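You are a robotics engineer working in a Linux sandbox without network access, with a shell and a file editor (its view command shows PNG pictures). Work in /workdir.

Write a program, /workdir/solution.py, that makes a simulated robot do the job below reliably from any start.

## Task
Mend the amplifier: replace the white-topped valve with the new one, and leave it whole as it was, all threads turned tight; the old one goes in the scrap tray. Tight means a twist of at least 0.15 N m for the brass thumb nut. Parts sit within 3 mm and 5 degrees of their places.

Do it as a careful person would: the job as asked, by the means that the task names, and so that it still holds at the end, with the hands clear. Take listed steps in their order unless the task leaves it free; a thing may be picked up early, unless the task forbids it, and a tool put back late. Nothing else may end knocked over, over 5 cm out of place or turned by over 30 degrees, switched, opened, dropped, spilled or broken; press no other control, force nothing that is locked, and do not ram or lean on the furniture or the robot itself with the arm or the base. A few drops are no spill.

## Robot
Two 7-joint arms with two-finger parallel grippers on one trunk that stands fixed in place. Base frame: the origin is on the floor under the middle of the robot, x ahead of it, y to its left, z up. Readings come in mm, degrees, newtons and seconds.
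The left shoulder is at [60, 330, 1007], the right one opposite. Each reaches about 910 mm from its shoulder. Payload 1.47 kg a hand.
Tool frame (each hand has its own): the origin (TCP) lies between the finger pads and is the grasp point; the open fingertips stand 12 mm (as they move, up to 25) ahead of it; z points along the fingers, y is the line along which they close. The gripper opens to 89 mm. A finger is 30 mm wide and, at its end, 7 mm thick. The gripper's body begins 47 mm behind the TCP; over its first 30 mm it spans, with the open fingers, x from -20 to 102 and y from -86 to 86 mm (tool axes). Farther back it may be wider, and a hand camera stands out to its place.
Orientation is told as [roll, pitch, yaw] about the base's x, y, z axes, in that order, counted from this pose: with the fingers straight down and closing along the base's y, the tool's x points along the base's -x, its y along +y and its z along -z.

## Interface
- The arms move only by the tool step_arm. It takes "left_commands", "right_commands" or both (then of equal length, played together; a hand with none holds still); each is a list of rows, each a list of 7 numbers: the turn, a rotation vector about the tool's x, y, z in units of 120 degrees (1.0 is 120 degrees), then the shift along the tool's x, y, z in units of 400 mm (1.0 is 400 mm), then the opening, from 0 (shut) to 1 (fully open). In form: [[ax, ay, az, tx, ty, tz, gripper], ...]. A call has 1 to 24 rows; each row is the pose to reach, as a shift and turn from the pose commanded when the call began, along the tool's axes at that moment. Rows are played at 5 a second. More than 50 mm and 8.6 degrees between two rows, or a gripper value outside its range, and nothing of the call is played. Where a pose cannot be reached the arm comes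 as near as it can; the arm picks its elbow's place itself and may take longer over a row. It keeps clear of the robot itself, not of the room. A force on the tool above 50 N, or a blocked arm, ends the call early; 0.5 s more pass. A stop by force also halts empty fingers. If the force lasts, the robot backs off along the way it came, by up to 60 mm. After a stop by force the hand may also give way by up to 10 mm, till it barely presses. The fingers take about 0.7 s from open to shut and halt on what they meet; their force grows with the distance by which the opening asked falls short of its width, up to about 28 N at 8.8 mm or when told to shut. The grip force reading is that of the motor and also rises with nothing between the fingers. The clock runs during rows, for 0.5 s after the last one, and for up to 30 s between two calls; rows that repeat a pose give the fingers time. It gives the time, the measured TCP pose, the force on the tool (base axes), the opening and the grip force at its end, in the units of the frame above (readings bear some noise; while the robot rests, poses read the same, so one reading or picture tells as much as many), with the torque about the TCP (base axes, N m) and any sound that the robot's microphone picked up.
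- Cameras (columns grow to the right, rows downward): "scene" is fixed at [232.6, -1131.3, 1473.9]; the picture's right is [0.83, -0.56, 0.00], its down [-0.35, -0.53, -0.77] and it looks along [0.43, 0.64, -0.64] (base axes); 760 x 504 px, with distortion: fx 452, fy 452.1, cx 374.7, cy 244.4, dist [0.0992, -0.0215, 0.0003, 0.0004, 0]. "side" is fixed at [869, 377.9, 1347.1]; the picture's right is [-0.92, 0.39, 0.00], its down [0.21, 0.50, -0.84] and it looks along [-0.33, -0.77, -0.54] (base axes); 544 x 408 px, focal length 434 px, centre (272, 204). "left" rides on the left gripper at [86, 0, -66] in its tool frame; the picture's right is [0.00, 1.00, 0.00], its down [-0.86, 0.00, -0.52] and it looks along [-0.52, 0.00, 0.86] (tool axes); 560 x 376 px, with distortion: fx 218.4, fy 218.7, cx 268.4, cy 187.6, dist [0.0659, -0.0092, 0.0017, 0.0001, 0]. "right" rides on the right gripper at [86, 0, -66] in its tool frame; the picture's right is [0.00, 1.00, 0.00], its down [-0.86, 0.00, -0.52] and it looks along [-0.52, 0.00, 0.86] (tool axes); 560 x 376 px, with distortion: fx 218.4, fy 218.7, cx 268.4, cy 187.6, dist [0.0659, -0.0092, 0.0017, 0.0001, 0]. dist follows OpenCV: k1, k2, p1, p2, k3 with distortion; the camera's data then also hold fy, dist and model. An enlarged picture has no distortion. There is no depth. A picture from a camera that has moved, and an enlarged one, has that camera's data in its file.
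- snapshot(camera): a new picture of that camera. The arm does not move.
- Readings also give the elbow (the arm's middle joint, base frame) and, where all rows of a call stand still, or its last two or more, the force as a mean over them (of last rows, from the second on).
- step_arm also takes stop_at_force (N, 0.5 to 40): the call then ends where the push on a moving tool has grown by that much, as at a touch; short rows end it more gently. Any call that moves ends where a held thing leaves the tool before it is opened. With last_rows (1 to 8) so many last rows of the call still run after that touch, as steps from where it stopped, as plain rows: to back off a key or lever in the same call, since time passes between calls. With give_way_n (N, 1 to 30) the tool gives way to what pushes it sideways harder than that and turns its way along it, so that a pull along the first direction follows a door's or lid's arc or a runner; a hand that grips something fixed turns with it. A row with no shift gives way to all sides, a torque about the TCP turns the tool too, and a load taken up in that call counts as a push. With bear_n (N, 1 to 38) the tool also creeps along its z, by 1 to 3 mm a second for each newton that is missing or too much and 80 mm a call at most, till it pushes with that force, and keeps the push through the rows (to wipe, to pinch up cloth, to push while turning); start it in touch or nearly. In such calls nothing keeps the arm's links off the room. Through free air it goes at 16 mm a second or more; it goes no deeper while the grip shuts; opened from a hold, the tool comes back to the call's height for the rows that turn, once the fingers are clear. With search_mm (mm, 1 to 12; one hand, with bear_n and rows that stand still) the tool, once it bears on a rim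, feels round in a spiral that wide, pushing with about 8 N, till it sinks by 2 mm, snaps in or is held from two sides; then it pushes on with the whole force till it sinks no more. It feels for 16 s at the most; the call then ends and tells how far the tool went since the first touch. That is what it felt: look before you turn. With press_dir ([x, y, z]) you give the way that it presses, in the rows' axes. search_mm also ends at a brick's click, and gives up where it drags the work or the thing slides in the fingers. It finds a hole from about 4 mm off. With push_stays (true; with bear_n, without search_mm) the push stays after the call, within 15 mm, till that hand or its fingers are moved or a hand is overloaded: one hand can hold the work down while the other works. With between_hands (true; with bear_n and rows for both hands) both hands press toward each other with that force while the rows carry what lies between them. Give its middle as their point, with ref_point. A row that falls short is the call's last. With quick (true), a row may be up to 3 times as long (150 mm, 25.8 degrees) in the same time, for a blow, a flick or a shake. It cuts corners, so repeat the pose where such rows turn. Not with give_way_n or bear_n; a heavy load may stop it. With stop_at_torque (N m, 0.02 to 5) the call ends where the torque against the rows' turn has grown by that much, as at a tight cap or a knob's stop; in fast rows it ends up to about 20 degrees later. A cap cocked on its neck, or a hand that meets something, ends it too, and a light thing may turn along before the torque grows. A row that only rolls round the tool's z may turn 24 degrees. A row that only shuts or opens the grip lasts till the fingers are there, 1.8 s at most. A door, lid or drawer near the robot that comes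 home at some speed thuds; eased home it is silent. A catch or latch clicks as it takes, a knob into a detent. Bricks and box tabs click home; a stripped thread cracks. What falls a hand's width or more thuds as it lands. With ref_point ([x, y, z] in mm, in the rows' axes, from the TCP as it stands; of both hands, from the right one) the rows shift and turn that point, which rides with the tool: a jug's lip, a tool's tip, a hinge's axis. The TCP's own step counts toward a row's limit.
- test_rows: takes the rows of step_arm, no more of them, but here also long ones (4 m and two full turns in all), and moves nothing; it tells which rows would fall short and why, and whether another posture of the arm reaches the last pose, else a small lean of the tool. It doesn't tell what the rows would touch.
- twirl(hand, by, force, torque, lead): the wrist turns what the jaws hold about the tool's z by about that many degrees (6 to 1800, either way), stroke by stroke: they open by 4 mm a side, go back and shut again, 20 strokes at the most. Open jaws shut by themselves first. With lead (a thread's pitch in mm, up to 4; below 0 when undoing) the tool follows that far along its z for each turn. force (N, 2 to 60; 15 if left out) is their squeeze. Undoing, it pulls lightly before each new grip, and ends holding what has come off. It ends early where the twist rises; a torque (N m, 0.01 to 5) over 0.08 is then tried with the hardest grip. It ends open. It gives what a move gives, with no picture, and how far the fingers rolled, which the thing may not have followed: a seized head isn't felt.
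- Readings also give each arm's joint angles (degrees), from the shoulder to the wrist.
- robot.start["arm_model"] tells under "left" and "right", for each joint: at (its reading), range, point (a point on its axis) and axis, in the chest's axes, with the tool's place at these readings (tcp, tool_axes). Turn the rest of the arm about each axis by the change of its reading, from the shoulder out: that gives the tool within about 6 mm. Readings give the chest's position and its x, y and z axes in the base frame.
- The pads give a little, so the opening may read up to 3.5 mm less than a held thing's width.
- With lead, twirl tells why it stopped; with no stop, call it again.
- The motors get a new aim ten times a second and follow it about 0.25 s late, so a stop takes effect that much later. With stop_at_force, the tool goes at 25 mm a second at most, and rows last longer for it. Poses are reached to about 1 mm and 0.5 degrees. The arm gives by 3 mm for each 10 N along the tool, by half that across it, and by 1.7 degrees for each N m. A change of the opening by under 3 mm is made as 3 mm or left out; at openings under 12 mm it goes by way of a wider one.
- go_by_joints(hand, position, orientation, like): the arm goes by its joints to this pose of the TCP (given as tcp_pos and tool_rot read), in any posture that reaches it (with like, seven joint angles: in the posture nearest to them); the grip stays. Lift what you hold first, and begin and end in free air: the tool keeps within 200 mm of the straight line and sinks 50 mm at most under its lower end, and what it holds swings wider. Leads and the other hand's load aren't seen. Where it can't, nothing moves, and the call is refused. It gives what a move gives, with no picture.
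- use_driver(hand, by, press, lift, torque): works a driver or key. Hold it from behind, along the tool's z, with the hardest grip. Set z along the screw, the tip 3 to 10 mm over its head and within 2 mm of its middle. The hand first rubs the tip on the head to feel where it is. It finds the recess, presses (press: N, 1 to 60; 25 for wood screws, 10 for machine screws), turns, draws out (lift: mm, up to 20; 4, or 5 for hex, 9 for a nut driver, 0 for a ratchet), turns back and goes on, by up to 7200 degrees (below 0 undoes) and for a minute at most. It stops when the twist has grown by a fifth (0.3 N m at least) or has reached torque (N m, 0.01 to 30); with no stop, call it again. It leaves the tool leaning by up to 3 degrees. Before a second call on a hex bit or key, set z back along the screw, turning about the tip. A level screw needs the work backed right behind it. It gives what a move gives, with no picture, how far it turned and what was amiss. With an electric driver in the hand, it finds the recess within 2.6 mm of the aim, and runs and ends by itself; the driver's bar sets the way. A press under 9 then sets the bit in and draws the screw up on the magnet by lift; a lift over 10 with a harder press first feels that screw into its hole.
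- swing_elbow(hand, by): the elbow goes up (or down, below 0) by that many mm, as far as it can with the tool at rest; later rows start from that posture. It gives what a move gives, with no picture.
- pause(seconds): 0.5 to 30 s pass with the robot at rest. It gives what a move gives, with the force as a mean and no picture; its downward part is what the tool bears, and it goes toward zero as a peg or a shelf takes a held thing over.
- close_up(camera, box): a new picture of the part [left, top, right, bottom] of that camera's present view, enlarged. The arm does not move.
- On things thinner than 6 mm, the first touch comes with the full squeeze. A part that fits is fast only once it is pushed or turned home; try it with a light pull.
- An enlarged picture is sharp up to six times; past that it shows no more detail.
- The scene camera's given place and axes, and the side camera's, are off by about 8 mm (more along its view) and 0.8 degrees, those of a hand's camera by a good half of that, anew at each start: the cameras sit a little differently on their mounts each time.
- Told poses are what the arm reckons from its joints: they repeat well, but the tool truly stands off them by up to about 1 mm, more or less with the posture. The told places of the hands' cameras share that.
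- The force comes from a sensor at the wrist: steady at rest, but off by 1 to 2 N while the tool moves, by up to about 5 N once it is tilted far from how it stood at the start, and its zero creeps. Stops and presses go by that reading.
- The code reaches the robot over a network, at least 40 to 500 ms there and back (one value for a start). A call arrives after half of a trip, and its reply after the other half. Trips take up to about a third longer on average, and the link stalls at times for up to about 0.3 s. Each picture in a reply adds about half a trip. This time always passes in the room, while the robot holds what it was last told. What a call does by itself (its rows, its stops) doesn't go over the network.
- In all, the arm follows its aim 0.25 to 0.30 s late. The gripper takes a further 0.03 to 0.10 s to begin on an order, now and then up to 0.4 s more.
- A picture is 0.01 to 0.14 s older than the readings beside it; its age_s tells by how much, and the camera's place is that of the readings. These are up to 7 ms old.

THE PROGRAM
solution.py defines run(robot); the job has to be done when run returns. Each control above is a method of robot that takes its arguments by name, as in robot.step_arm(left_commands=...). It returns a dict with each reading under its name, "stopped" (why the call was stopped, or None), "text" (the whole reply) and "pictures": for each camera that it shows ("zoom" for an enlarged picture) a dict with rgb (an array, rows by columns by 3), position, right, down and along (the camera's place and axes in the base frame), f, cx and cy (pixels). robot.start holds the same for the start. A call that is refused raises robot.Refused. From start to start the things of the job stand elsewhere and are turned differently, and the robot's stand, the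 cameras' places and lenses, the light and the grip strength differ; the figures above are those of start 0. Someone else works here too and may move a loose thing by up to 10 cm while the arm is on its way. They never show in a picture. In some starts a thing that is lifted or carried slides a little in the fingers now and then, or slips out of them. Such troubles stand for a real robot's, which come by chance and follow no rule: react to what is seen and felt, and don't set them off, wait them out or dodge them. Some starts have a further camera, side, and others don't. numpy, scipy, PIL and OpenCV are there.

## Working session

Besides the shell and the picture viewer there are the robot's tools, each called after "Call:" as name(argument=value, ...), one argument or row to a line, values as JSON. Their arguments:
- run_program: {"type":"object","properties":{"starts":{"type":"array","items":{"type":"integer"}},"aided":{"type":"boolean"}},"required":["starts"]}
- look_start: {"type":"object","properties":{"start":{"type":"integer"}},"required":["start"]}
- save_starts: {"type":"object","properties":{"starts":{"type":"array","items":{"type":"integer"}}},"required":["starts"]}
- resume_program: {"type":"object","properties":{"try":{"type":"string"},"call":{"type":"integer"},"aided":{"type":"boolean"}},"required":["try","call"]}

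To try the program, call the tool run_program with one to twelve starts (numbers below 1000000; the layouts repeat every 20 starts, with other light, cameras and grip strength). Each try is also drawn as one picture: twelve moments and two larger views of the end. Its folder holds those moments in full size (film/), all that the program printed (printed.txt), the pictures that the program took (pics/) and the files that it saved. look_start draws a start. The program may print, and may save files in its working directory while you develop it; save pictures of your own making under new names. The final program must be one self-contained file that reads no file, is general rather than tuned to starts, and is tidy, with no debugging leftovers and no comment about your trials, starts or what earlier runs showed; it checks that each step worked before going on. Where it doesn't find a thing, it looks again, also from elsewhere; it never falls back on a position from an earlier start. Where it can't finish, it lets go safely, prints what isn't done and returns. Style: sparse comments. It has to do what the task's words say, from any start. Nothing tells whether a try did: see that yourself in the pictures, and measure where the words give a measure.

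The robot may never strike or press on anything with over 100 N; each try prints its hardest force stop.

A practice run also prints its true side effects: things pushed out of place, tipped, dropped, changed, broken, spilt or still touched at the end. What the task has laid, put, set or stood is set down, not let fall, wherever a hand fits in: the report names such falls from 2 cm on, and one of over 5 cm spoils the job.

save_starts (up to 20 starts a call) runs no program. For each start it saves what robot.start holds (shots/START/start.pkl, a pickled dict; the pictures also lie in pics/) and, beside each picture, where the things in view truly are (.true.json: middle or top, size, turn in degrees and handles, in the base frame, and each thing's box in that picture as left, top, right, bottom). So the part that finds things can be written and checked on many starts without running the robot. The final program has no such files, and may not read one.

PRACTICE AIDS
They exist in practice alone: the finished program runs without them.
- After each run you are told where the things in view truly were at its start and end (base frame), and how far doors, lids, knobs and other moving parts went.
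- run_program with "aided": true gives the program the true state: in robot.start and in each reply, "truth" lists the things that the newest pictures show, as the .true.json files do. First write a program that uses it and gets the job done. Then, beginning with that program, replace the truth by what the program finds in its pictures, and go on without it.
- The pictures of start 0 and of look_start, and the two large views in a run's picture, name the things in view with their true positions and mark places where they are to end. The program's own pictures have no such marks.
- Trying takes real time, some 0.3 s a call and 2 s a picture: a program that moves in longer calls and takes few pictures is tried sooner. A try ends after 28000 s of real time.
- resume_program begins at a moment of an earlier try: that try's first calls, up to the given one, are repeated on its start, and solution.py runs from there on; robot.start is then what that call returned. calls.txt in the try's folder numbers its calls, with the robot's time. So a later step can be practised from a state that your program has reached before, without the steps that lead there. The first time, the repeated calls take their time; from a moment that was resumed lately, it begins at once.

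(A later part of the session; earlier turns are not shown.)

View /workdir/dev/m_scene_0.png

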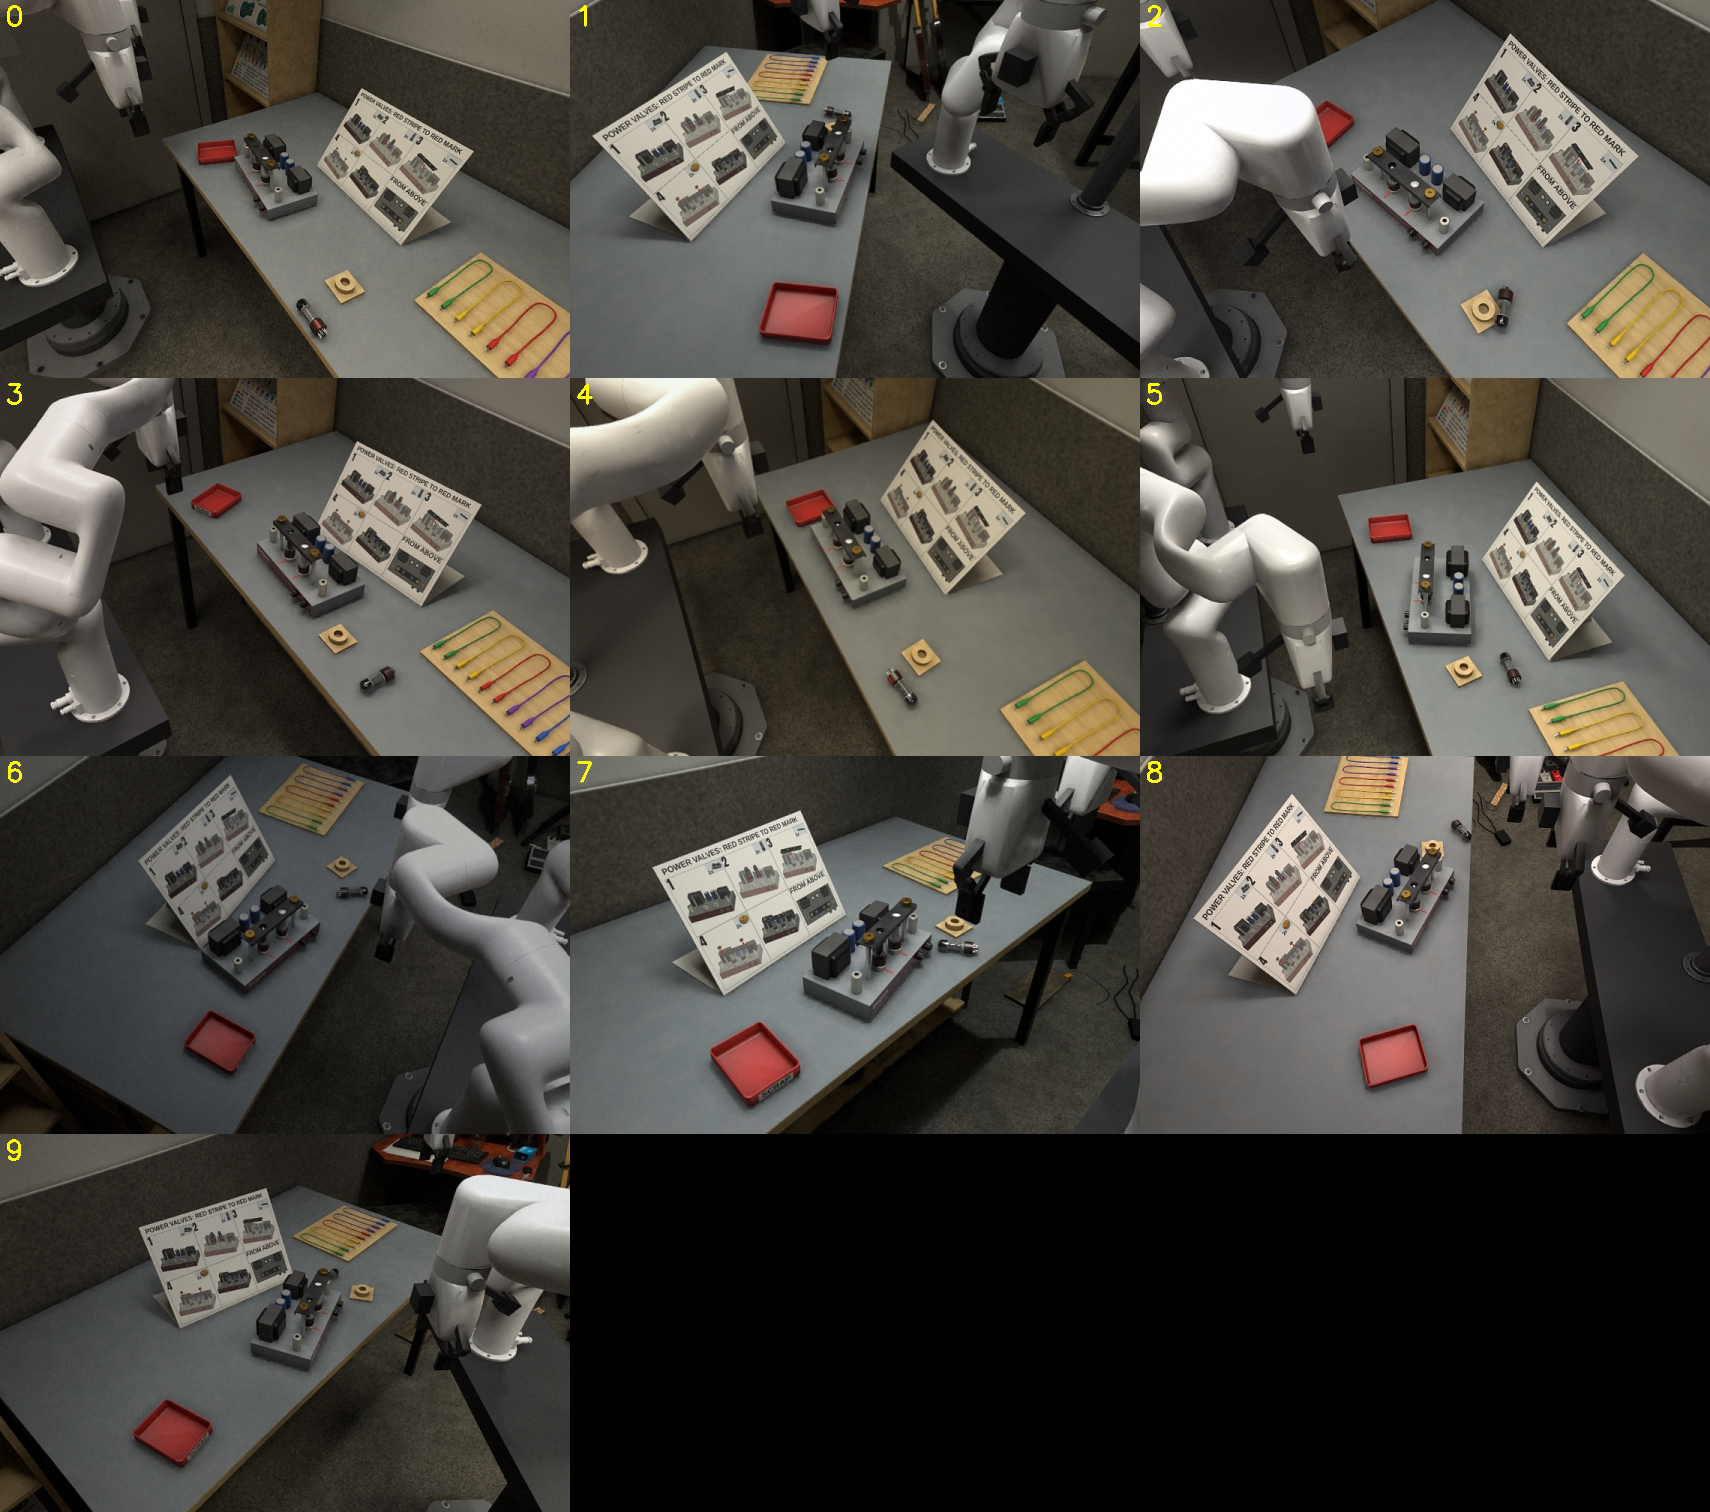

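View /workdir/dev/m_scene_1.png

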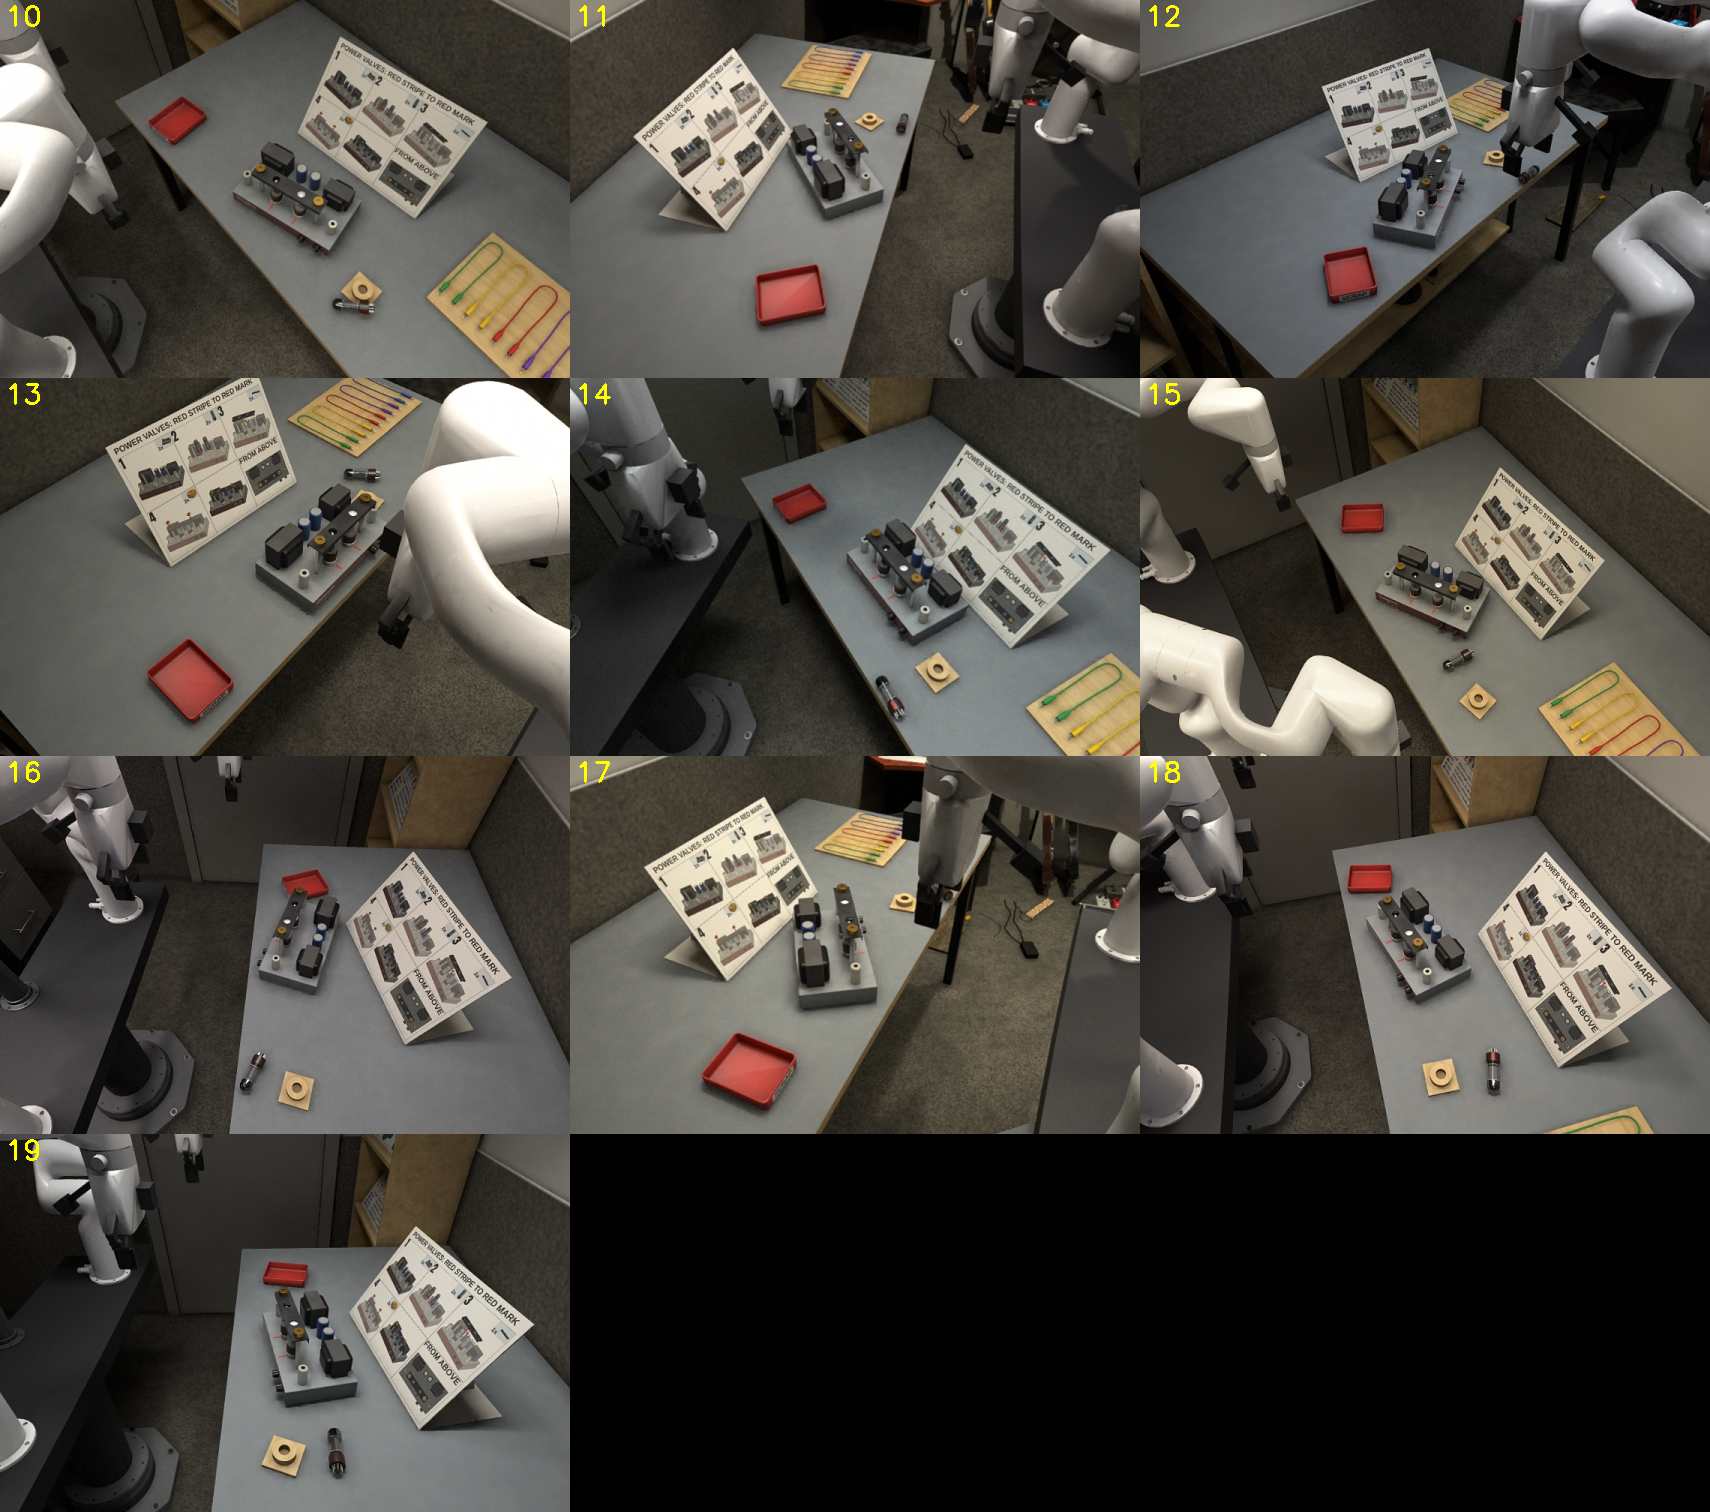

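```bash
cd /workdir; cat > dev/base.py <<'E'
import numpy as np, cv2
from scipy.spatial.transform import Rotation as Rot
R0=np.diag([-1.,1.,-1.])
def rmat(rpy): return Rot.from_euler('xyz',rpy,degrees=True).as_matrix()@R0
def rpy(R): return Rot.from_matrix(R@R0).as_euler('xyz',degrees=True)
def rz(a): return Rot.from_euler('z',a,degrees=True).as_matrix()
def project(pic,P):
    P=np.atleast_2d(P)-pic['position']
    z=P@pic['along']; x=P@pic['right']/z; y=P@pic['down']/z
    if 'dist' in pic:
        k1,k2,p1,p2,k3=pic['dist']; r=x*x+y*y; k=1+k1*r+k2*r*r+k3*r**3
        x,y=x*k+2*p1*x*y+p2*(r+2*x*x), y*k+p1*(r+2*y*y)+2*p2*x*y
    return np.c_[pic['cx']+pic['f']*x,pic['cy']+pic.get('fy',pic['f'])*y]
class Bot:
    def __init__(s,robot):
        s.r=robot; s.st=dict(robot.start)
        s.cmd={h:s.pose(h) for h in('left','right')}
        s.g={h:min(1,s.st[h+'_opening']/88.8) for h in('left','right')}
    def pose(s,h): return np.array(s.st[h+'_tcp_pos'],float),rmat(s.st[h+'_tool_rot'])
    def call(s,name,**k):
        o=getattr(s.r,name)(**k); s.st.update(o); return o
    def move(s,h,p=None,R=None,g=None,step=40,turn=8,hold=0,**k):
        p0,Ra=s.cmd[h]
        p=p0 if p is None else np.array(p,float); R=Ra if R is None else R
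        if g is not None: s.g[h]=g
        rv=Rot.from_matrix(Ra.T@R).as_rotvec()
        n=max(1,int(np.ceil(max(np.linalg.norm(p-p0)/step,np.degrees(np.linalg.norm(rv))/turn))))
        way=[(p0+(p-p0)*i/n,Ra@Rot.from_rotvec(rv*i/n).as_matrix()) for i in range(1,n+1)]+[(p,R)]*hold
        while way:
            part,way=way[:24],way[24:]
            pc,Rc=s.cmd[h]
            rows=[[*(Rot.from_matrix(Rc.T@Q).as_rotvec(degrees=True)/120),*(Rc.T@(q-pc)/400),s.g[h]] for q,Q in part]
            o=s.call('step_arm',**{h+'_commands':[[float(x) for x in r] for r in rows]},**k)
            s.cmd[h]=part[-1]
            if o['stopped']:
                s.cmd[h]=s.pose(h); break
        return o
    def zoom(s,cam,box):
        return s.r.close_up(camera=cam,box=[int(b) for b in box])['pictures']['zoom']
def save(name,pic): cv2.imwrite(name+'.png',pic['rgb'][:,:,::-1])
E
cat dev/base.py > solution.py; cat >> solution.py <<'E'
def run(robot):
    b=Bot(robot)
    for t in robot.start['truth']: print(t)
    o=robot.close_up(camera='scene',box=[380,40,660,300]); print(o['text']); print({k:v for k,v in o['pictures']['zoom'].items() if k!='rgb'},o['pictures']['zoom']['rgb'].shape)
    for box in ([400,40,530,150],[480,80,620,220],[390,120,510,230],[480,180,600,300]):
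        o=robot.close_up(camera='scene',box=box); print(o['pictures']['zoom']['rgb'].shape)
    o=b.move('right',[640,-394,1000],rmat([0,0,15])); print(o['text']); print(o.keys(),o['pictures'].keys())
    o=robot.snapshot(camera='right'); print(o['text'])
    o=robot.close_up(camera='right',box=[130,20,410,260]); print({k:v for k,v in o['pictures']['zoom'].items() if k!='rgb'},o['pictures']['zoom']['rgb'].shape)
    o=b.move('right',[560,-420,870],rmat([0,-25,15])); print(o['text'])
    o=robot.close_up(camera='right',box=[130,20,410,260])
    o=b.move('right',[560,-420,1000],rmat([0,0,15]));
    o=b.move('right',[647,-677,1000],rmat([0,0,0]));
    o=b.move('right',[647,-677,850],rmat([0,0,0])); print(o['text'])
    o=robot.close_up(camera='right',box=[180,80,360,240])
E
```

```text
(no output)
```

Call:
run_program(
  starts=[10],
  aided=true,
)

```text
start 10: the program ran to its end; ended at 11 s after 14 calls; force stops 0; side effects: none; picture: runs/002_start10/film.png
truly, at the start (base frame, mm): valve power amplifier middle [732.0, -383.0, 821.0], turned -75.0 degrees; retaining bar middle [694.0, -394.0, 884.0], turned -75.0 degrees; valve middle [684.0, -359.0, 840.0], turned -75.0 degrees; valve middle [647.0, -677.0, 761.0], turned 128.0 degrees; brass thumb nut middle [672.0, -315.0, 897.0], turned -75.0 degrees; brass thumb nut middle [715.0, -473.0, 897.0], turned -75.0 degrees; white-topped valve middle [703.0, -428.0, 840.0], turned -75.0 degrees; poweramp scrap top [647.0, 64.0, 744.0], turned -81.0 degrees; scrap tray middle [647.0, 64.0, 755.0], turned -81.0 degrees
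truly, at the end (base frame, mm): valve power amplifier middle [732.0, -383.0, 821.0], turned -75.0 degrees; retaining bar middle [694.0, -394.0, 884.0], turned -75.0 degrees; valve middle [684.0, -359.0, 840.0], turned -75.0 degrees; valve middle [647.0, -677.0, 761.0], turned 128.0 degrees; brass thumb nut middle [672.0, -315.0, 897.0], turned -75.0 degrees; brass thumb nut middle [715.0, -473.0, 897.0], turned -75.0 degrees; white-topped valve middle [703.0, -428.0, 840.0], turned -75.0 degrees; poweramp scrap top [647.0, 64.0, 744.0], turned -81.0 degrees; power amplifier presence knob middle [674.0, -520.0, 771.0], turned to 100.0 degrees (shut 0.0, open 270.0); power amplifier level knob middle [662.0, -477.0, 771.0], turned to 100.0 degrees (shut 0.0, open 270.0); valve holder middle [692.0, -664.0, 752.0], turned -85.0 degrees; green mini plug middle [844.0, -782.0, 754.0], turned -90.0 degrees; green mini plug middle [844.0, -818.0, 754.0], turned -90.0 degrees; yellow mini plug middle [844.0, -852.0, 754.0], turned -90.0 degrees; yellow mini plug middle [844.0, -888.0, 754.0], turned -90.0 degrees; green synth cable middle [955.0, -800.0, 751.0]
truly, parts that move: power amplifier level knob turns from 0 (shut) to 270 (open) degrees: 100 at the start, 100 to 100 on the way, 100 at the end; power amplifier presence knob turns from 0 (shut) to 270 (open) degrees: 100 at the start, 100 to 100 on the way, 100 at the end
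gles: [124.7, -46.5, -101.7, 80.1, -45.1, 88.7, -175.7]
right_elbow: [226.9, -481.0, 1200.9]
right joints allow a turn about the tool's z of: [360.0, 0.0]
chest position: [0.1, 0.2, 1006.9]
chest axes: [[1.0, 0.0001, 0.0], [-0.0001, 1.0, -0.0001], [0.0, 0.0001, 1.0]]
dict_keys(['stopped', 'text', 'clock', 'left_tcp_pos', 'left_tool_rot', 'left_contact_force', 'left_wrist_torque', 'left_opening', 'left_grip_force', 'left_joint angles', 'left_elbow', 'right_tcp_pos', 'right_tool_rot', 'right_contact_force', 'right_wrist_torque', 'right_opening', 'right_grip_force', 'right_joint angles', 'right_elbow', "right joints allow a turn about the tool's z of", 'chest position', 'chest axes', 'truth', 'pictures']) dict_keys([])
taken
{'position': array([ 557.3, -415.1, 1065.5]), 'right': array([-2.604e-01,  9.655e-01,  3.000e-04]), 'down': array([0.8271, 0.223 , 0.5159]), 'along': array([ 0.498 ,  0.1346, -0.8567]), 'f': 350.2, 'cx': 277.5, 'cy': 260.4, 'age_s': 0.037} (375, 560, 3)
clock: 4.6
left_tcp_pos: [390.4, -28.8, 1090.3]
left_tool_rot: [0.0, 0.0, 0.0]
left_contact_force: [0.0, 0.1, -0.2]
left_wrist_torque: [-0.01, -0.01, 0.01]
left_opening: 88.8
left_grip_force: 0.1
left_joint angles: [41.9, 2.0, 5.6, 94.4, -0.2, 83.7, -132.5]
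left_elbow: [103.0, 284.0, 1298.1]
right_tcp_pos: [559.9, -419.0, 869.9]
right_tool_rot: [-0.2, -24.9, 15.2]
right_contact_force: [0.1, -0.2, 0.3]
right_wrist_torque: [0.02, 0.03, 0.02]
right_opening: 88.8
right_grip_force: 0.1
right_joint angles: [83.0, -50.1, -94.4, 132.2, -68.1, 37.4, -164.1]
right_elbow: [84.0, -562.1, 1191.9]
right joints allow a turn about the tool's z of: [360.0, -10.0]
chest position: [0.0, 0.1, 1006.9]
chest axes: [[1.0, -0.0002, 0.0], [0.0002, 1.0, 0.0], [0.0, 0.0, 1.0]]
clock: 11.4
left_tcp_pos: [390.6, -28.6, 1090.3]
left_tool_rot: [0.0, 0.0, 0.0]
left_contact_force: [-0.1, 0.1, -0.1]
left_wrist_torque: [-0.02, -0.01, 0.01]
left_opening: 88.8
left_grip_force: 0.0
left_joint angles: [41.9, 2.0, 5.6, 94.4, -0.2, 83.6, -132.5]
left_elbow: [102.9, 285.0, 1298.0]
right_tcp_pos: [611.4, -569.8, 849.7]
right_tool_rot: [0.0, -0.1, 6.3]
right_contact_force: [0.3, 0.1, -0.1]
right_wrist_torque: [-0.02, 0.05, 0.01]
right_opening: 88.8
right_grip_force: 0.1
right_joint angles: [108.8, -95.8, -70.7, 87.3, -97.1, 108.8, -172.4]
right_elbow: [201.0, -591.9, 995.0]
right joints allow a turn about the tool's z of: [350.0, 0.0]
chest position: [0.1, 0.1, 1006.9]
chest axes: [[1.0, 0.0, 0.0], [0.0, 1.0, 0.0], [0.0, 0.0, 1.0]]
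```

```bash
cd /workdir; ls runs/002_start10 runs/002_start10/pics; cat runs/002_start10/calls.txt; head -c 3500 runs/002_start10/printed.txt
```

```text
runs/002_start10:
calls.txt
film
film.png
pics
printed.txt
solution.py

runs/002_start10/pics:
000_left.json
000_left.png
000_right.json
000_right.png
000_scene.json
000_scene.png
000_side.json
000_side.png
001_zoom.json
001_zoom.png
002_zoom.json
002_zoom.png
003_zoom.json
003_zoom.png
004_zoom.json
004_zoom.png
005_zoom.json
005_zoom.png
007_right.json
007_right.png
008_zoom.json
008_zoom.png
010_zoom.json
010_zoom.png
015_zoom.json
015_zoom.png
1 0.1 s close_up
2 0.2 s close_up
3 0.3 s close_up
4 0.4 s close_up
5 0.5 s close_up
6 2.9 s step_arm
7 3.0 s snapshot
8 3.1 s close_up
9 4.6 s step_arm
10 4.7 s close_up
11 6.8 s step_arm
12 9.2 s step_arm
13 11.4 s step_arm
14 11.4 s close_up
{'name': 'valve power amplifier', 'centre': [732.0, -383.0, 821.0], 'size': [300.0, 170.0, 161.0], 'yaw': -75.0, 'tilt': 0, 'foot_top_z': [740.0, 901.0]}
{'name': 'retaining bar', 'centre': [694.0, -394.0, 884.0], 'size': [196.0, 39.0, 12.0], 'yaw': -75.0, 'tilt': 0, 'foot_top_z': [878.0, 890.0]}
{'name': 'valve', 'centre': [684.0, -359.0, 840.0], 'size': [32.0, 32.0, 98.0], 'yaw': -75.0, 'tilt': 0, 'foot_top_z': [791.0, 889.0]}
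{'name': 'valve', 'centre': [647.0, -677.0, 761.0], 'size': [32.0, 32.0, 98.0], 'yaw': 128.0, 'tilt': 100, 'foot_top_z': [737.0, 785.0]}
{'name': 'brass thumb nut', 'centre': [672.0, -315.0, 897.0], 'size': [23.0, 24.0, 13.0], 'yaw': -75.0, 'tilt': 0, 'foot_top_z': [890.0, 903.0]}
{'name': 'brass thumb nut', 'centre': [715.0, -473.0, 897.0], 'size': [23.0, 24.0, 13.0], 'yaw': -75.0, 'tilt': 0, 'foot_top_z': [890.0, 903.0]}
{'name': 'white-topped valve', 'centre': [703.0, -428.0, 840.0], 'size': [32.0, 32.0, 98.0], 'yaw': -75.0, 'tilt': 0, 'foot_top_z': [791.0, 889.0]}
{'name': 'poweramp scrap', 'top': [647.0, 64.0, 744.0], 'size': [104.0, 134.0], 'yaw': -81.0}
{'name': 'scrap tray', 'centre': [647.0, 64.0, 755.0], 'size': [110.0, 140.0, 30.0], 'yaw': -81.0, 'tilt': 0, 'foot_top_z': [740.0, 770.0]}
1.96 times; it has an f, cx and cy of its own
{'position': array([ 355.5, -767.5, 1725. ]), 'right': array([ 0.7626, -0.6468,  0.    ]), 'down': array([-0.5519, -0.6507, -0.5215]), 'along': array([ 0.3373,  0.3978, -0.8532]), 'f': 1074.1, 'cx': 102.1, 'cy': 395.6, 'age_s': 0.075} (505, 760, 3)
(505, 760, 3)
(505, 760, 3)
(505, 760, 3)
(505, 760, 3)
clock: 2.9
left_tcp_pos: [390.5, -28.6, 1090.2]
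left_tool_rot: [0.0, 0.0, 0.0]
left_contact_force: [0.0, 0.2, -0.1]
left_wrist_torque: [-0.03, 0.01, 0.01]
left_opening: 88.8
left_grip_force: 0.1
left_joint angles: [41.9, 2.0, 5.6, 94.4, -0.2, 83.6, -132.5]
left_elbow: [103.0, 285.2, 1298.1]
right_tcp_pos: [640.7, -393.6, 999.8]
right_tool_rot: [0.1, 0.2, 15.1]
right_contact_force: [0.2, 0.2, 0.1]
right_wrist_torque: [-0.01, 0.02, 0.0]
right_opening: 88.8
right_grip_force: 0.1
right_joint angles: [124.7, -46.5, -101.7, 80.1, -45.1, 88.7, -175.7]
right_elbow: [226.9, -481.0, 1200.9]
right joints allow a turn about the tool's z of: [360.0, 0.0]
chest position: [0.1, 0.2, 1006.9]
chest axes: [[1.0, 0.0001, 0.0], [-0.0001, 1.0, -0.0001], [0.0, 0.0001, 1.0]]
dict_keys(['stopped', 'text', 'clock', 'left_tcp_pos', 'left_tool_rot', 'left_contact_force', 'left_wrist_torque', 'left_opening', 'left_grip_force', 'left_joint angles', 'left_elbow', 'right_tcp_pos', 'right_tool_rot', 'right_contact_force', 'right_wrist_torque', 'right_opening', 'right_grip_force', 'right_joint angles', 'right_elbow', "right joints allow a turn about the tool's z of", 'chest position', 'chest axes', 'truth', 'pictures']) dict_keys([])
taken
{'position': array([ 557.3, -415.1, 1065.5]), 'right': array([-2.604e-01,  9.655e-01,  3.000e-04]), 'down': array([0.8271, 0.223 , 0.5159]), 'along': array([ 0.498 ,  0.1346, -0.8567]), 'f': 350.2, 'cx': 277.5, 'cy': 260.4, 'age_s': 0.037} (375, 560, 3)
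clock: 4.6
left_tcp_pos: [390.4, -28.8, 1090.3]
left_tool_rot: [0.0, 0.0, 0.0]
left_contact_force: [0.0, 0.1, -0.2]
left_wrist_torque: [-0.01, -0.01, 0.01]
left_opening: 88.8
left_grip_force: 0.1
left_joint angles: [41.9, 2.0, 5.6, 94.4, -0.2, 83.7, -132.5]
left_elbow: [103.0, 284.0, 1298.1]
right_tcp_pos: [559.9, -419.0, 869.9]
right_tool_rot: [-0.2, -24.9, 15.2]
right_contact_force: [0.1, -0.2, 0.3]
right_wrist_torque: [
```

View /workdir/runs/002_start10/film.png

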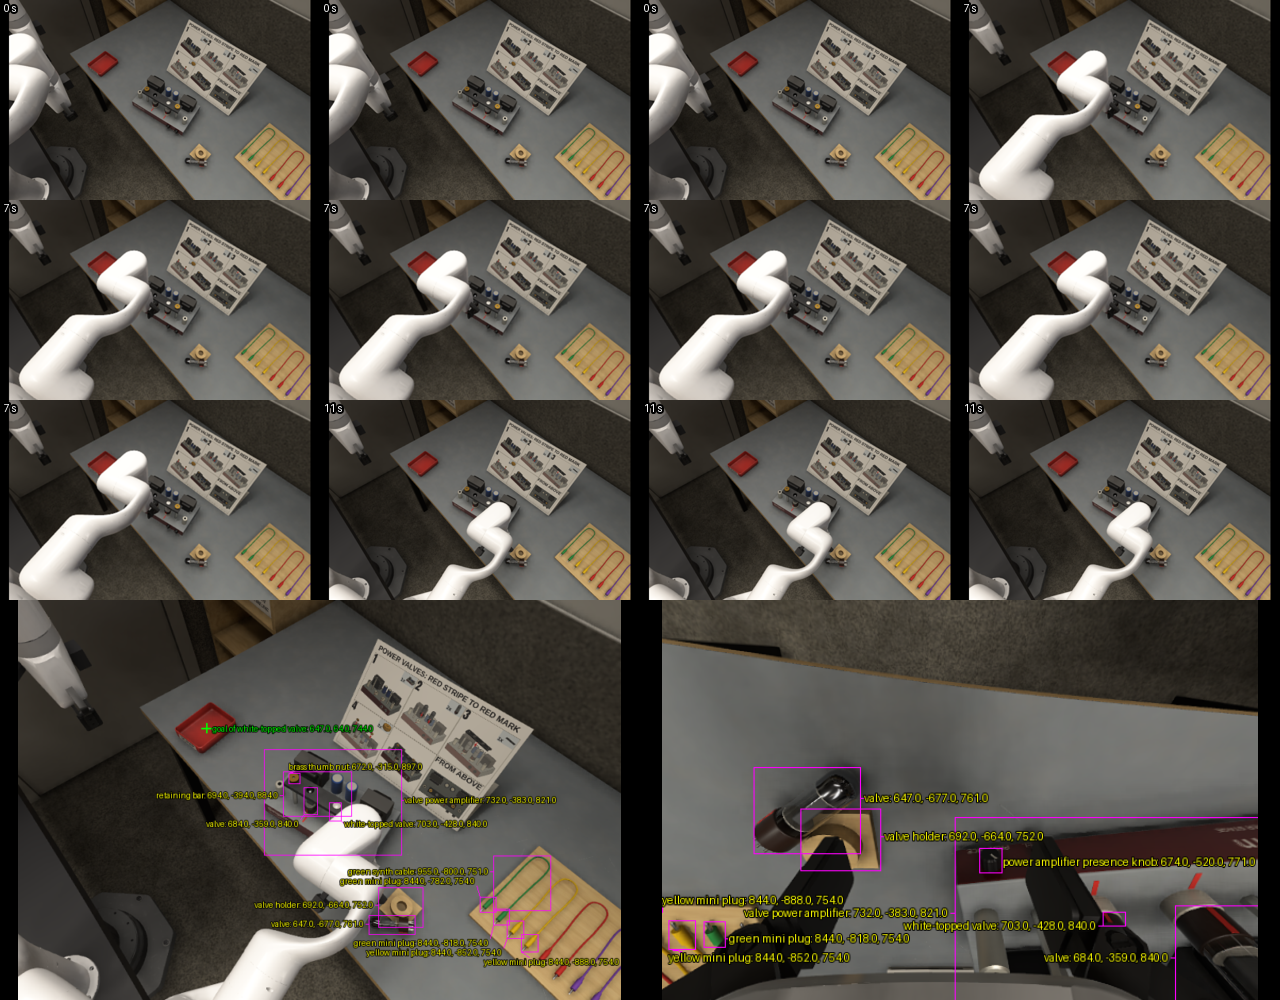

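```bash
cd /workdir/runs/002_start10/pics; python3 -c "
import cv2,numpy as np
a=[cv2.imread(f'00{i}_zoom.png') for i in (2,3,4,5)]
cv2.imwrite('/workdir/dev/a.png',np.vstack([np.hstack(a[:2]),np.hstack(a[2:])]))
a=[cv2.resize(cv2.imread(f),(840,564)) for f in ('007_right.png','008_zoom.png','010_zoom.png','015_zoom.png')]
cv2.imwrite('/workdir/dev/b.png',np.vstack([np.hstack(a[:2]),np.hstack(a[2:])]))
"
```

```text
(no output)
```

View /workdir/dev/a.png

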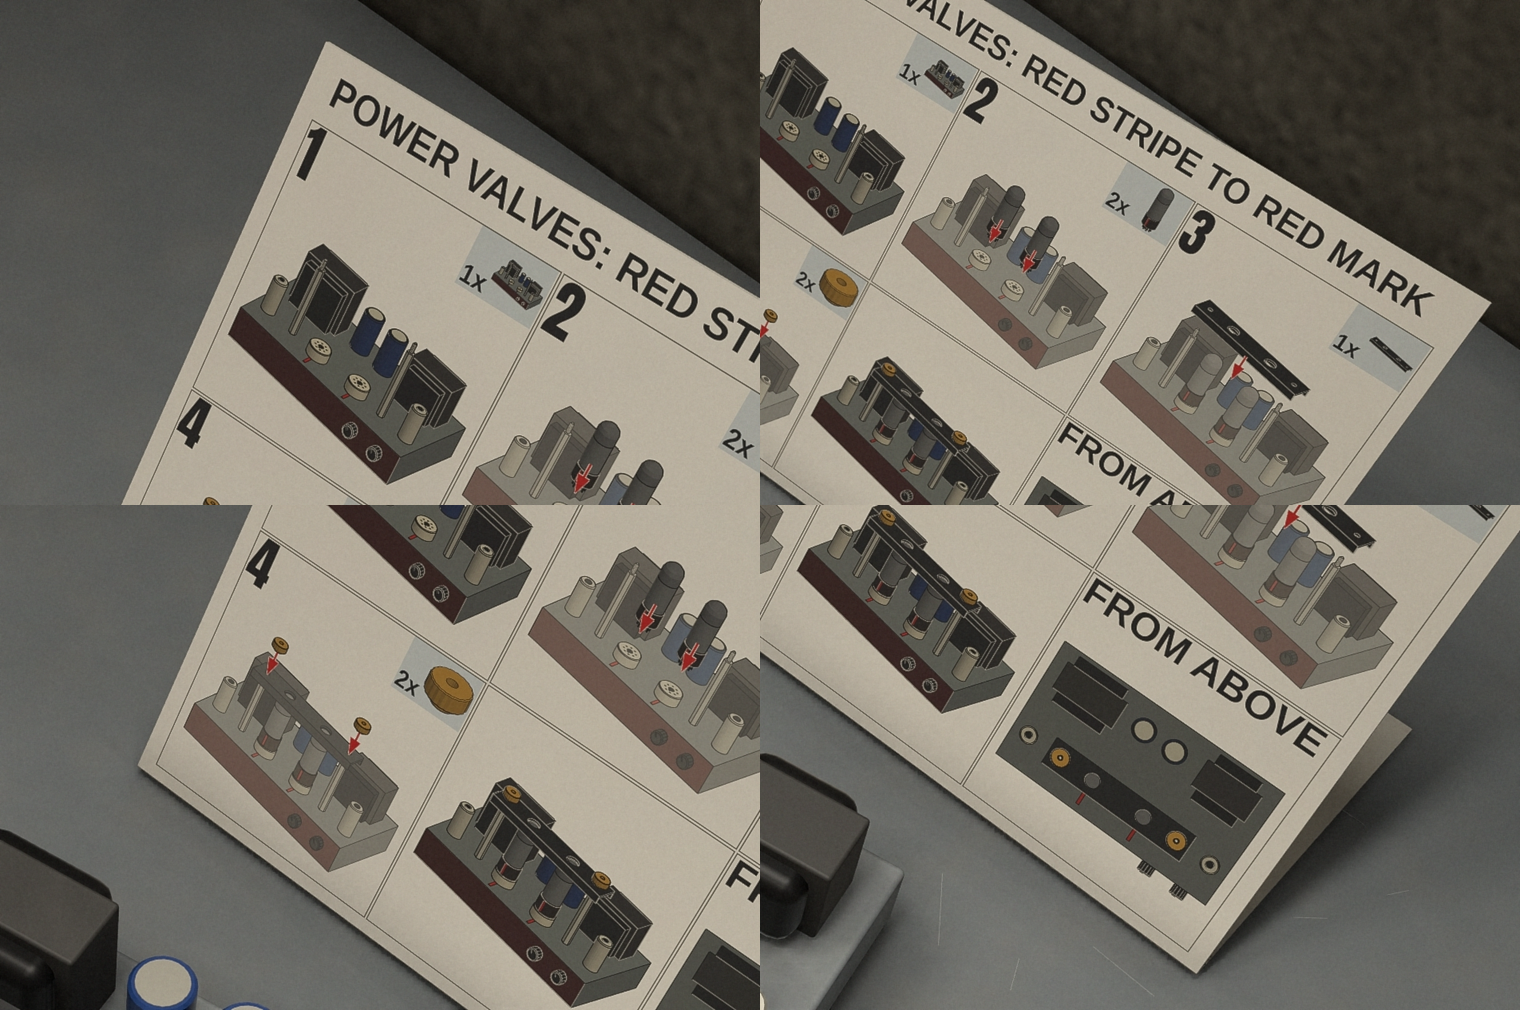

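View /workdir/dev/b.png

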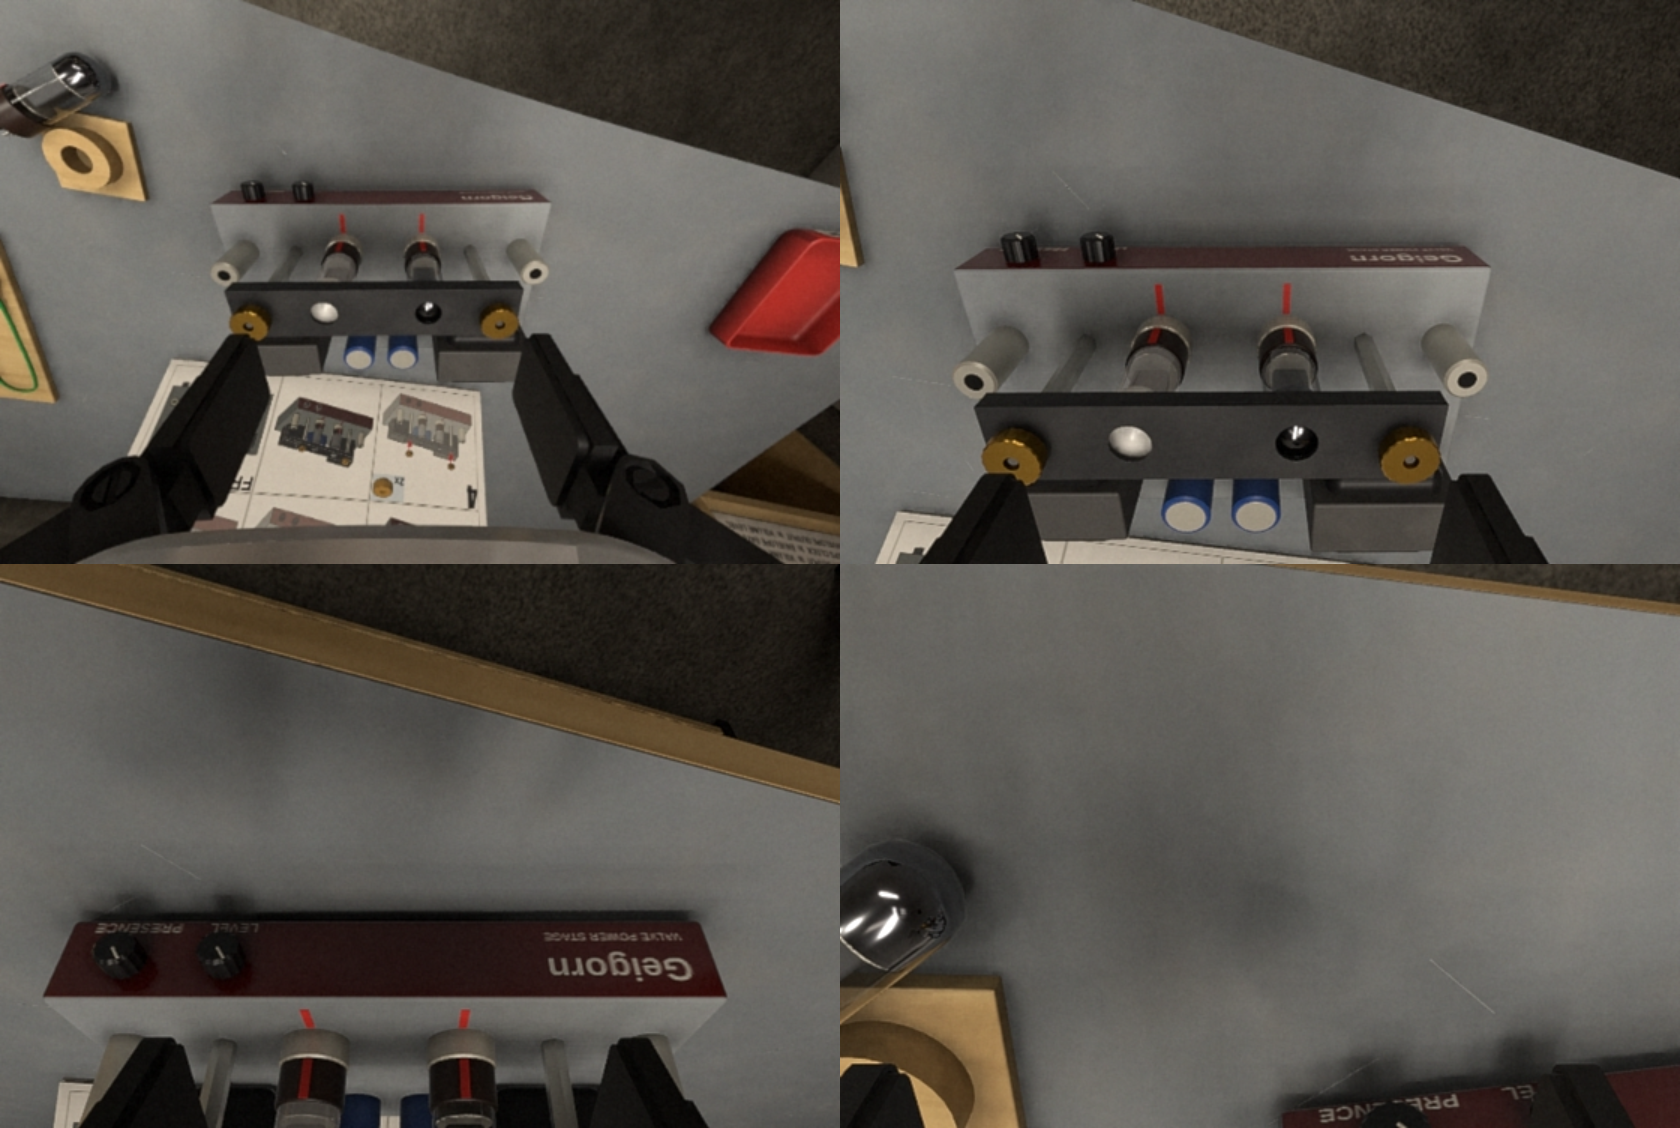

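```bash
cd /workdir; cat > dev/kin0.py <<'E'
import pickle,numpy as np
from scipy.spatial.transform import Rotation as Rot
np.set_printoptions(precision=2,suppress=True,linewidth=150)
def fk(m,q):
    R=np.eye(3);t=np.zeros(3);P=[];A=[]
    for i in range(7):
        p=R@m['point'][i]+t;a=R@np.array(m['axis'][i]);a/=np.linalg.norm(a);P.append(p);A.append(a)
        Q=Rot.from_rotvec(a*np.radians(q[i]-m['at'][i])).as_matrix()
        R=Q@R;t=Q@(t-p)+p
    return np.array(P),np.array(A),R@m['tcp']+t,R@np.array(m['tool_axes']).T
for s in (0,10):
  d=pickle.load(open(f'shots/{s}/start.pkl','rb'))
  for h in('left','right'):
    P,A,p,R=fk(d['arm_model'][h],np.zeros(7));print(s,h);print(np.c_[P,A]);print(p);print(R.round(3))
for s in range(20):
  d=pickle.load(open(f'shots/{s}/start.pkl','rb'));print(s,d['left_joint angles'],d['right_joint angles'],[round(d['pictures'][h]['f']) for h in ('left','right')],d['pictures']['right']['rgb'].shape)
E
python3 dev/kin0.py
```

```text
0 left
[[ 60.   330.     0.     0.     0.    -1.  ]
 [ 60.   330.     0.     0.     1.     0.  ]
 [ 59.96 330.   293.    -0.    -0.    -1.  ]
 [112.52 329.97 293.    -0.     1.     0.  ]
 [ 35.05 330.02 635.47  -0.    -0.    -1.  ]
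 [ 35.05 330.02 635.47   0.     1.    -0.  ]
 [-40.97 329.99 732.47  -0.    -0.    -1.  ]]
[-40.94 329.98 882.27]
[[-1. -0.  0.]
 [ 0. -1.  0.]
 [ 0.  0.  1.]]
0 right
[[  60.   -330.      0.      0.      0.      1.  ]
 [  60.   -330.      0.     -0.      1.      0.  ]
 [  59.95 -330.    293.04   -0.     -0.      1.  ]
 [ 112.54 -329.98  293.04   -0.      1.     -0.  ]
 [  35.05 -330.    635.53   -0.      0.      1.  ]
 [  35.05 -330.    635.53   -0.      1.     -0.  ]
 [ -40.9  -330.01  732.55    0.      0.      1.  ]]
[ -40.85 -329.97  882.35]
[[-1.  0.  0.]
 [-0. -1.  0.]
 [ 0.  0.  1.]]
10 left
[[ 60.   330.     0.     0.     0.    -1.  ]
 [ 60.   330.     0.    -0.     1.     0.  ]
 [ 59.99 330.02 292.97   0.     0.    -1.  ]
 [112.53 330.01 292.97  -0.     1.     0.  ]
 [ 35.01 329.97 635.48  -0.     0.    -1.  ]
 [ 35.01 329.97 635.48  -0.     1.     0.  ]
 [-41.01 329.96 732.48   0.     0.    -1.  ]]
[-41.02 329.86 882.28]
[[-1.  0. -0.]
 [-0. -1. -0.]
 [-0. -0.  1.]]
10 right
[[  60.   -330.      0.      0.      0.      1.  ]
 [  60.   -330.      0.     -0.      1.      0.  ]
 [  59.98 -329.94  292.96   -0.      0.      1.  ]
 [ 112.56 -329.94  293.     -0.      1.     -0.  ]
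 [  35.1  -329.99  635.45    0.      0.      1.  ]
 [  35.1  -329.99  635.45    0.      1.     -0.  ]
 [ -40.91 -329.98  732.45   -0.      0.      1.  ]]
[ -40.94 -329.98  882.25]
[[-1.  0. -0.]
 [-0. -1.  0.]
 [-0.  0.  1.]]
0 [29.7, 9.8, 11.1, 81.3, -2.0, 89.1, -139.3] [-63.1, -42.9, 27.9, 123.0, 18.7, 96.0, 140.2] [218, 218] (376, 560, 3)
1 [44.3, -2.8, 10.4, 90.0, 0.6, 92.8, -125.2] [-54.6, -24.1, 15.4, 118.0, 6.2, 85.2, 139.0] [218, 218] (376, 560, 3)
2 [43.0, -8.0, -1.7, 106.0, -0.2, 81.9, -138.4] [-71.1, -30.7, 41.3, 114.4, 19.7, 89.8, 145.8] [218, 218] (376, 560, 3)
3 [44.2, -13.2, -5.9, 104.0, -1.4, 89.0, -141.5] [65.6, -41.2, -23.8, 111.6, -16.1, 106.5, -137.3] [218, 218] (376, 560, 3)
4 [73.1, -41.6, -29.0, 117.7, -19.1, 99.4, -132.7] [44.0, -13.0, -6.4, 99.1, -1.5, 93.9, -142.1] [218, 218] (376, 560, 3)
5 [34.2, -8.6, 4.0, 92.5, 0.6, 96.0, -141.8] [-29.3, -15.1, -21.7, 104.5, -5.5, 89.6, 129.7] [218, 218] (376, 560, 3)
6 [59.2, -36.0, -22.1, 119.6, -12.8, 94.3, -140.0] [36.6, -8.2, 3.5, 100.4, 0.5, 87.8, -140.0] [218, 218] (376, 560, 3)
7 [43.0, -43.7, -23.6, 121.6, -16.2, 99.2, -157.2] [38.9, -5.4, 3.5, 102.0, 0.3, 83.4, -137.6] [218, 218] (376, 560, 3)
8 [42.3, -11.7, -5.1, 93.2, -1.0, 98.4, -142.9] [82.2, -27.1, -47.1, 114.0, -19.5, 85.5, -139.9] [218, 218] (376, 560, 3)
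9 [42.0, 2.7, 6.2, 98.1, -0.3, 79.2, -131.7] [-70.3, -14.7, -1.1, 110.0, -0.3, 84.7, 108.7] [218, 218] (376, 560, 3)
10 [41.9, 2.0, 5.6, 94.4, -0.2, 83.6, -132.5] [66.5, -50.7, -35.2, 124.8, -26.9, 99.2, -142.1] [218, 218] (376, 560, 3)
11 [66.0, -42.0, -25.5, 119.6, -16.8, 99.1, -136.3] [36.5, -4.3, 3.7, 84.8, 0.2, 99.5, -139.8] [218, 218] (376, 560, 3)
12 [-61.4, -49.3, 28.3, 115.0, 22.4, 109.2, 145.7] [27.8, 10.2, 13.8, 83.9, -2.4, 86.2, -138.3] [218, 218] (376, 560, 3)
13 [50.5, -15.5, -12.9, 96.0, -3.5, 99.0, -142.6] [-36.1, -14.1, -12.2, 103.9, -2.9, 89.9, 132.1] [218, 218] (376, 560, 3)
14 [-65.3, -35.1, 28.4, 119.1, 15.9, 92.5, 139.4] [51.4, -2.2, 4.4, 90.2, 0.1, 92.0, -124.4] [218, 218] (376, 560, 3)
15 [35.5, -10.5, 3.1, 102.2, 0.5, 88.3, -141.5] [-31.5, -15.3, -18.1, 107.9, -4.7, 86.7, 131.3] [218, 218] (376, 560, 3)
16 [-61.2, -17.4, 32.8, 109.9, 9.3, 85.0, 149.6] [45.8, -5.7, 5.7, 86.0, 0.6, 99.7, -128.4] [218, 218] (376, 560, 3)
17 [72.9, -37.9, -37.9, 112.3, -22.5, 98.5, -142.2] [-58.3, -16.0, 21.0, 110.4, 5.6, 84.5, 141.4] [218, 218] (376, 560, 3)
18 [63.6, -26.1, -23.6, 104.8, -10.3, 99.2, -139.3] [66.6, -34.9, -25.5, 112.3, -14.5, 99.4, -137.3] [218, 218] (376, 560, 3)
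19 [86.6, -33.8, -46.9, 109.5, -24.1, 94.6, -137.2] [56.9, -29.7, -20.5, 121.5, -10.1, 86.5, -140.4] [218, 218] (376, 560, 3)
```

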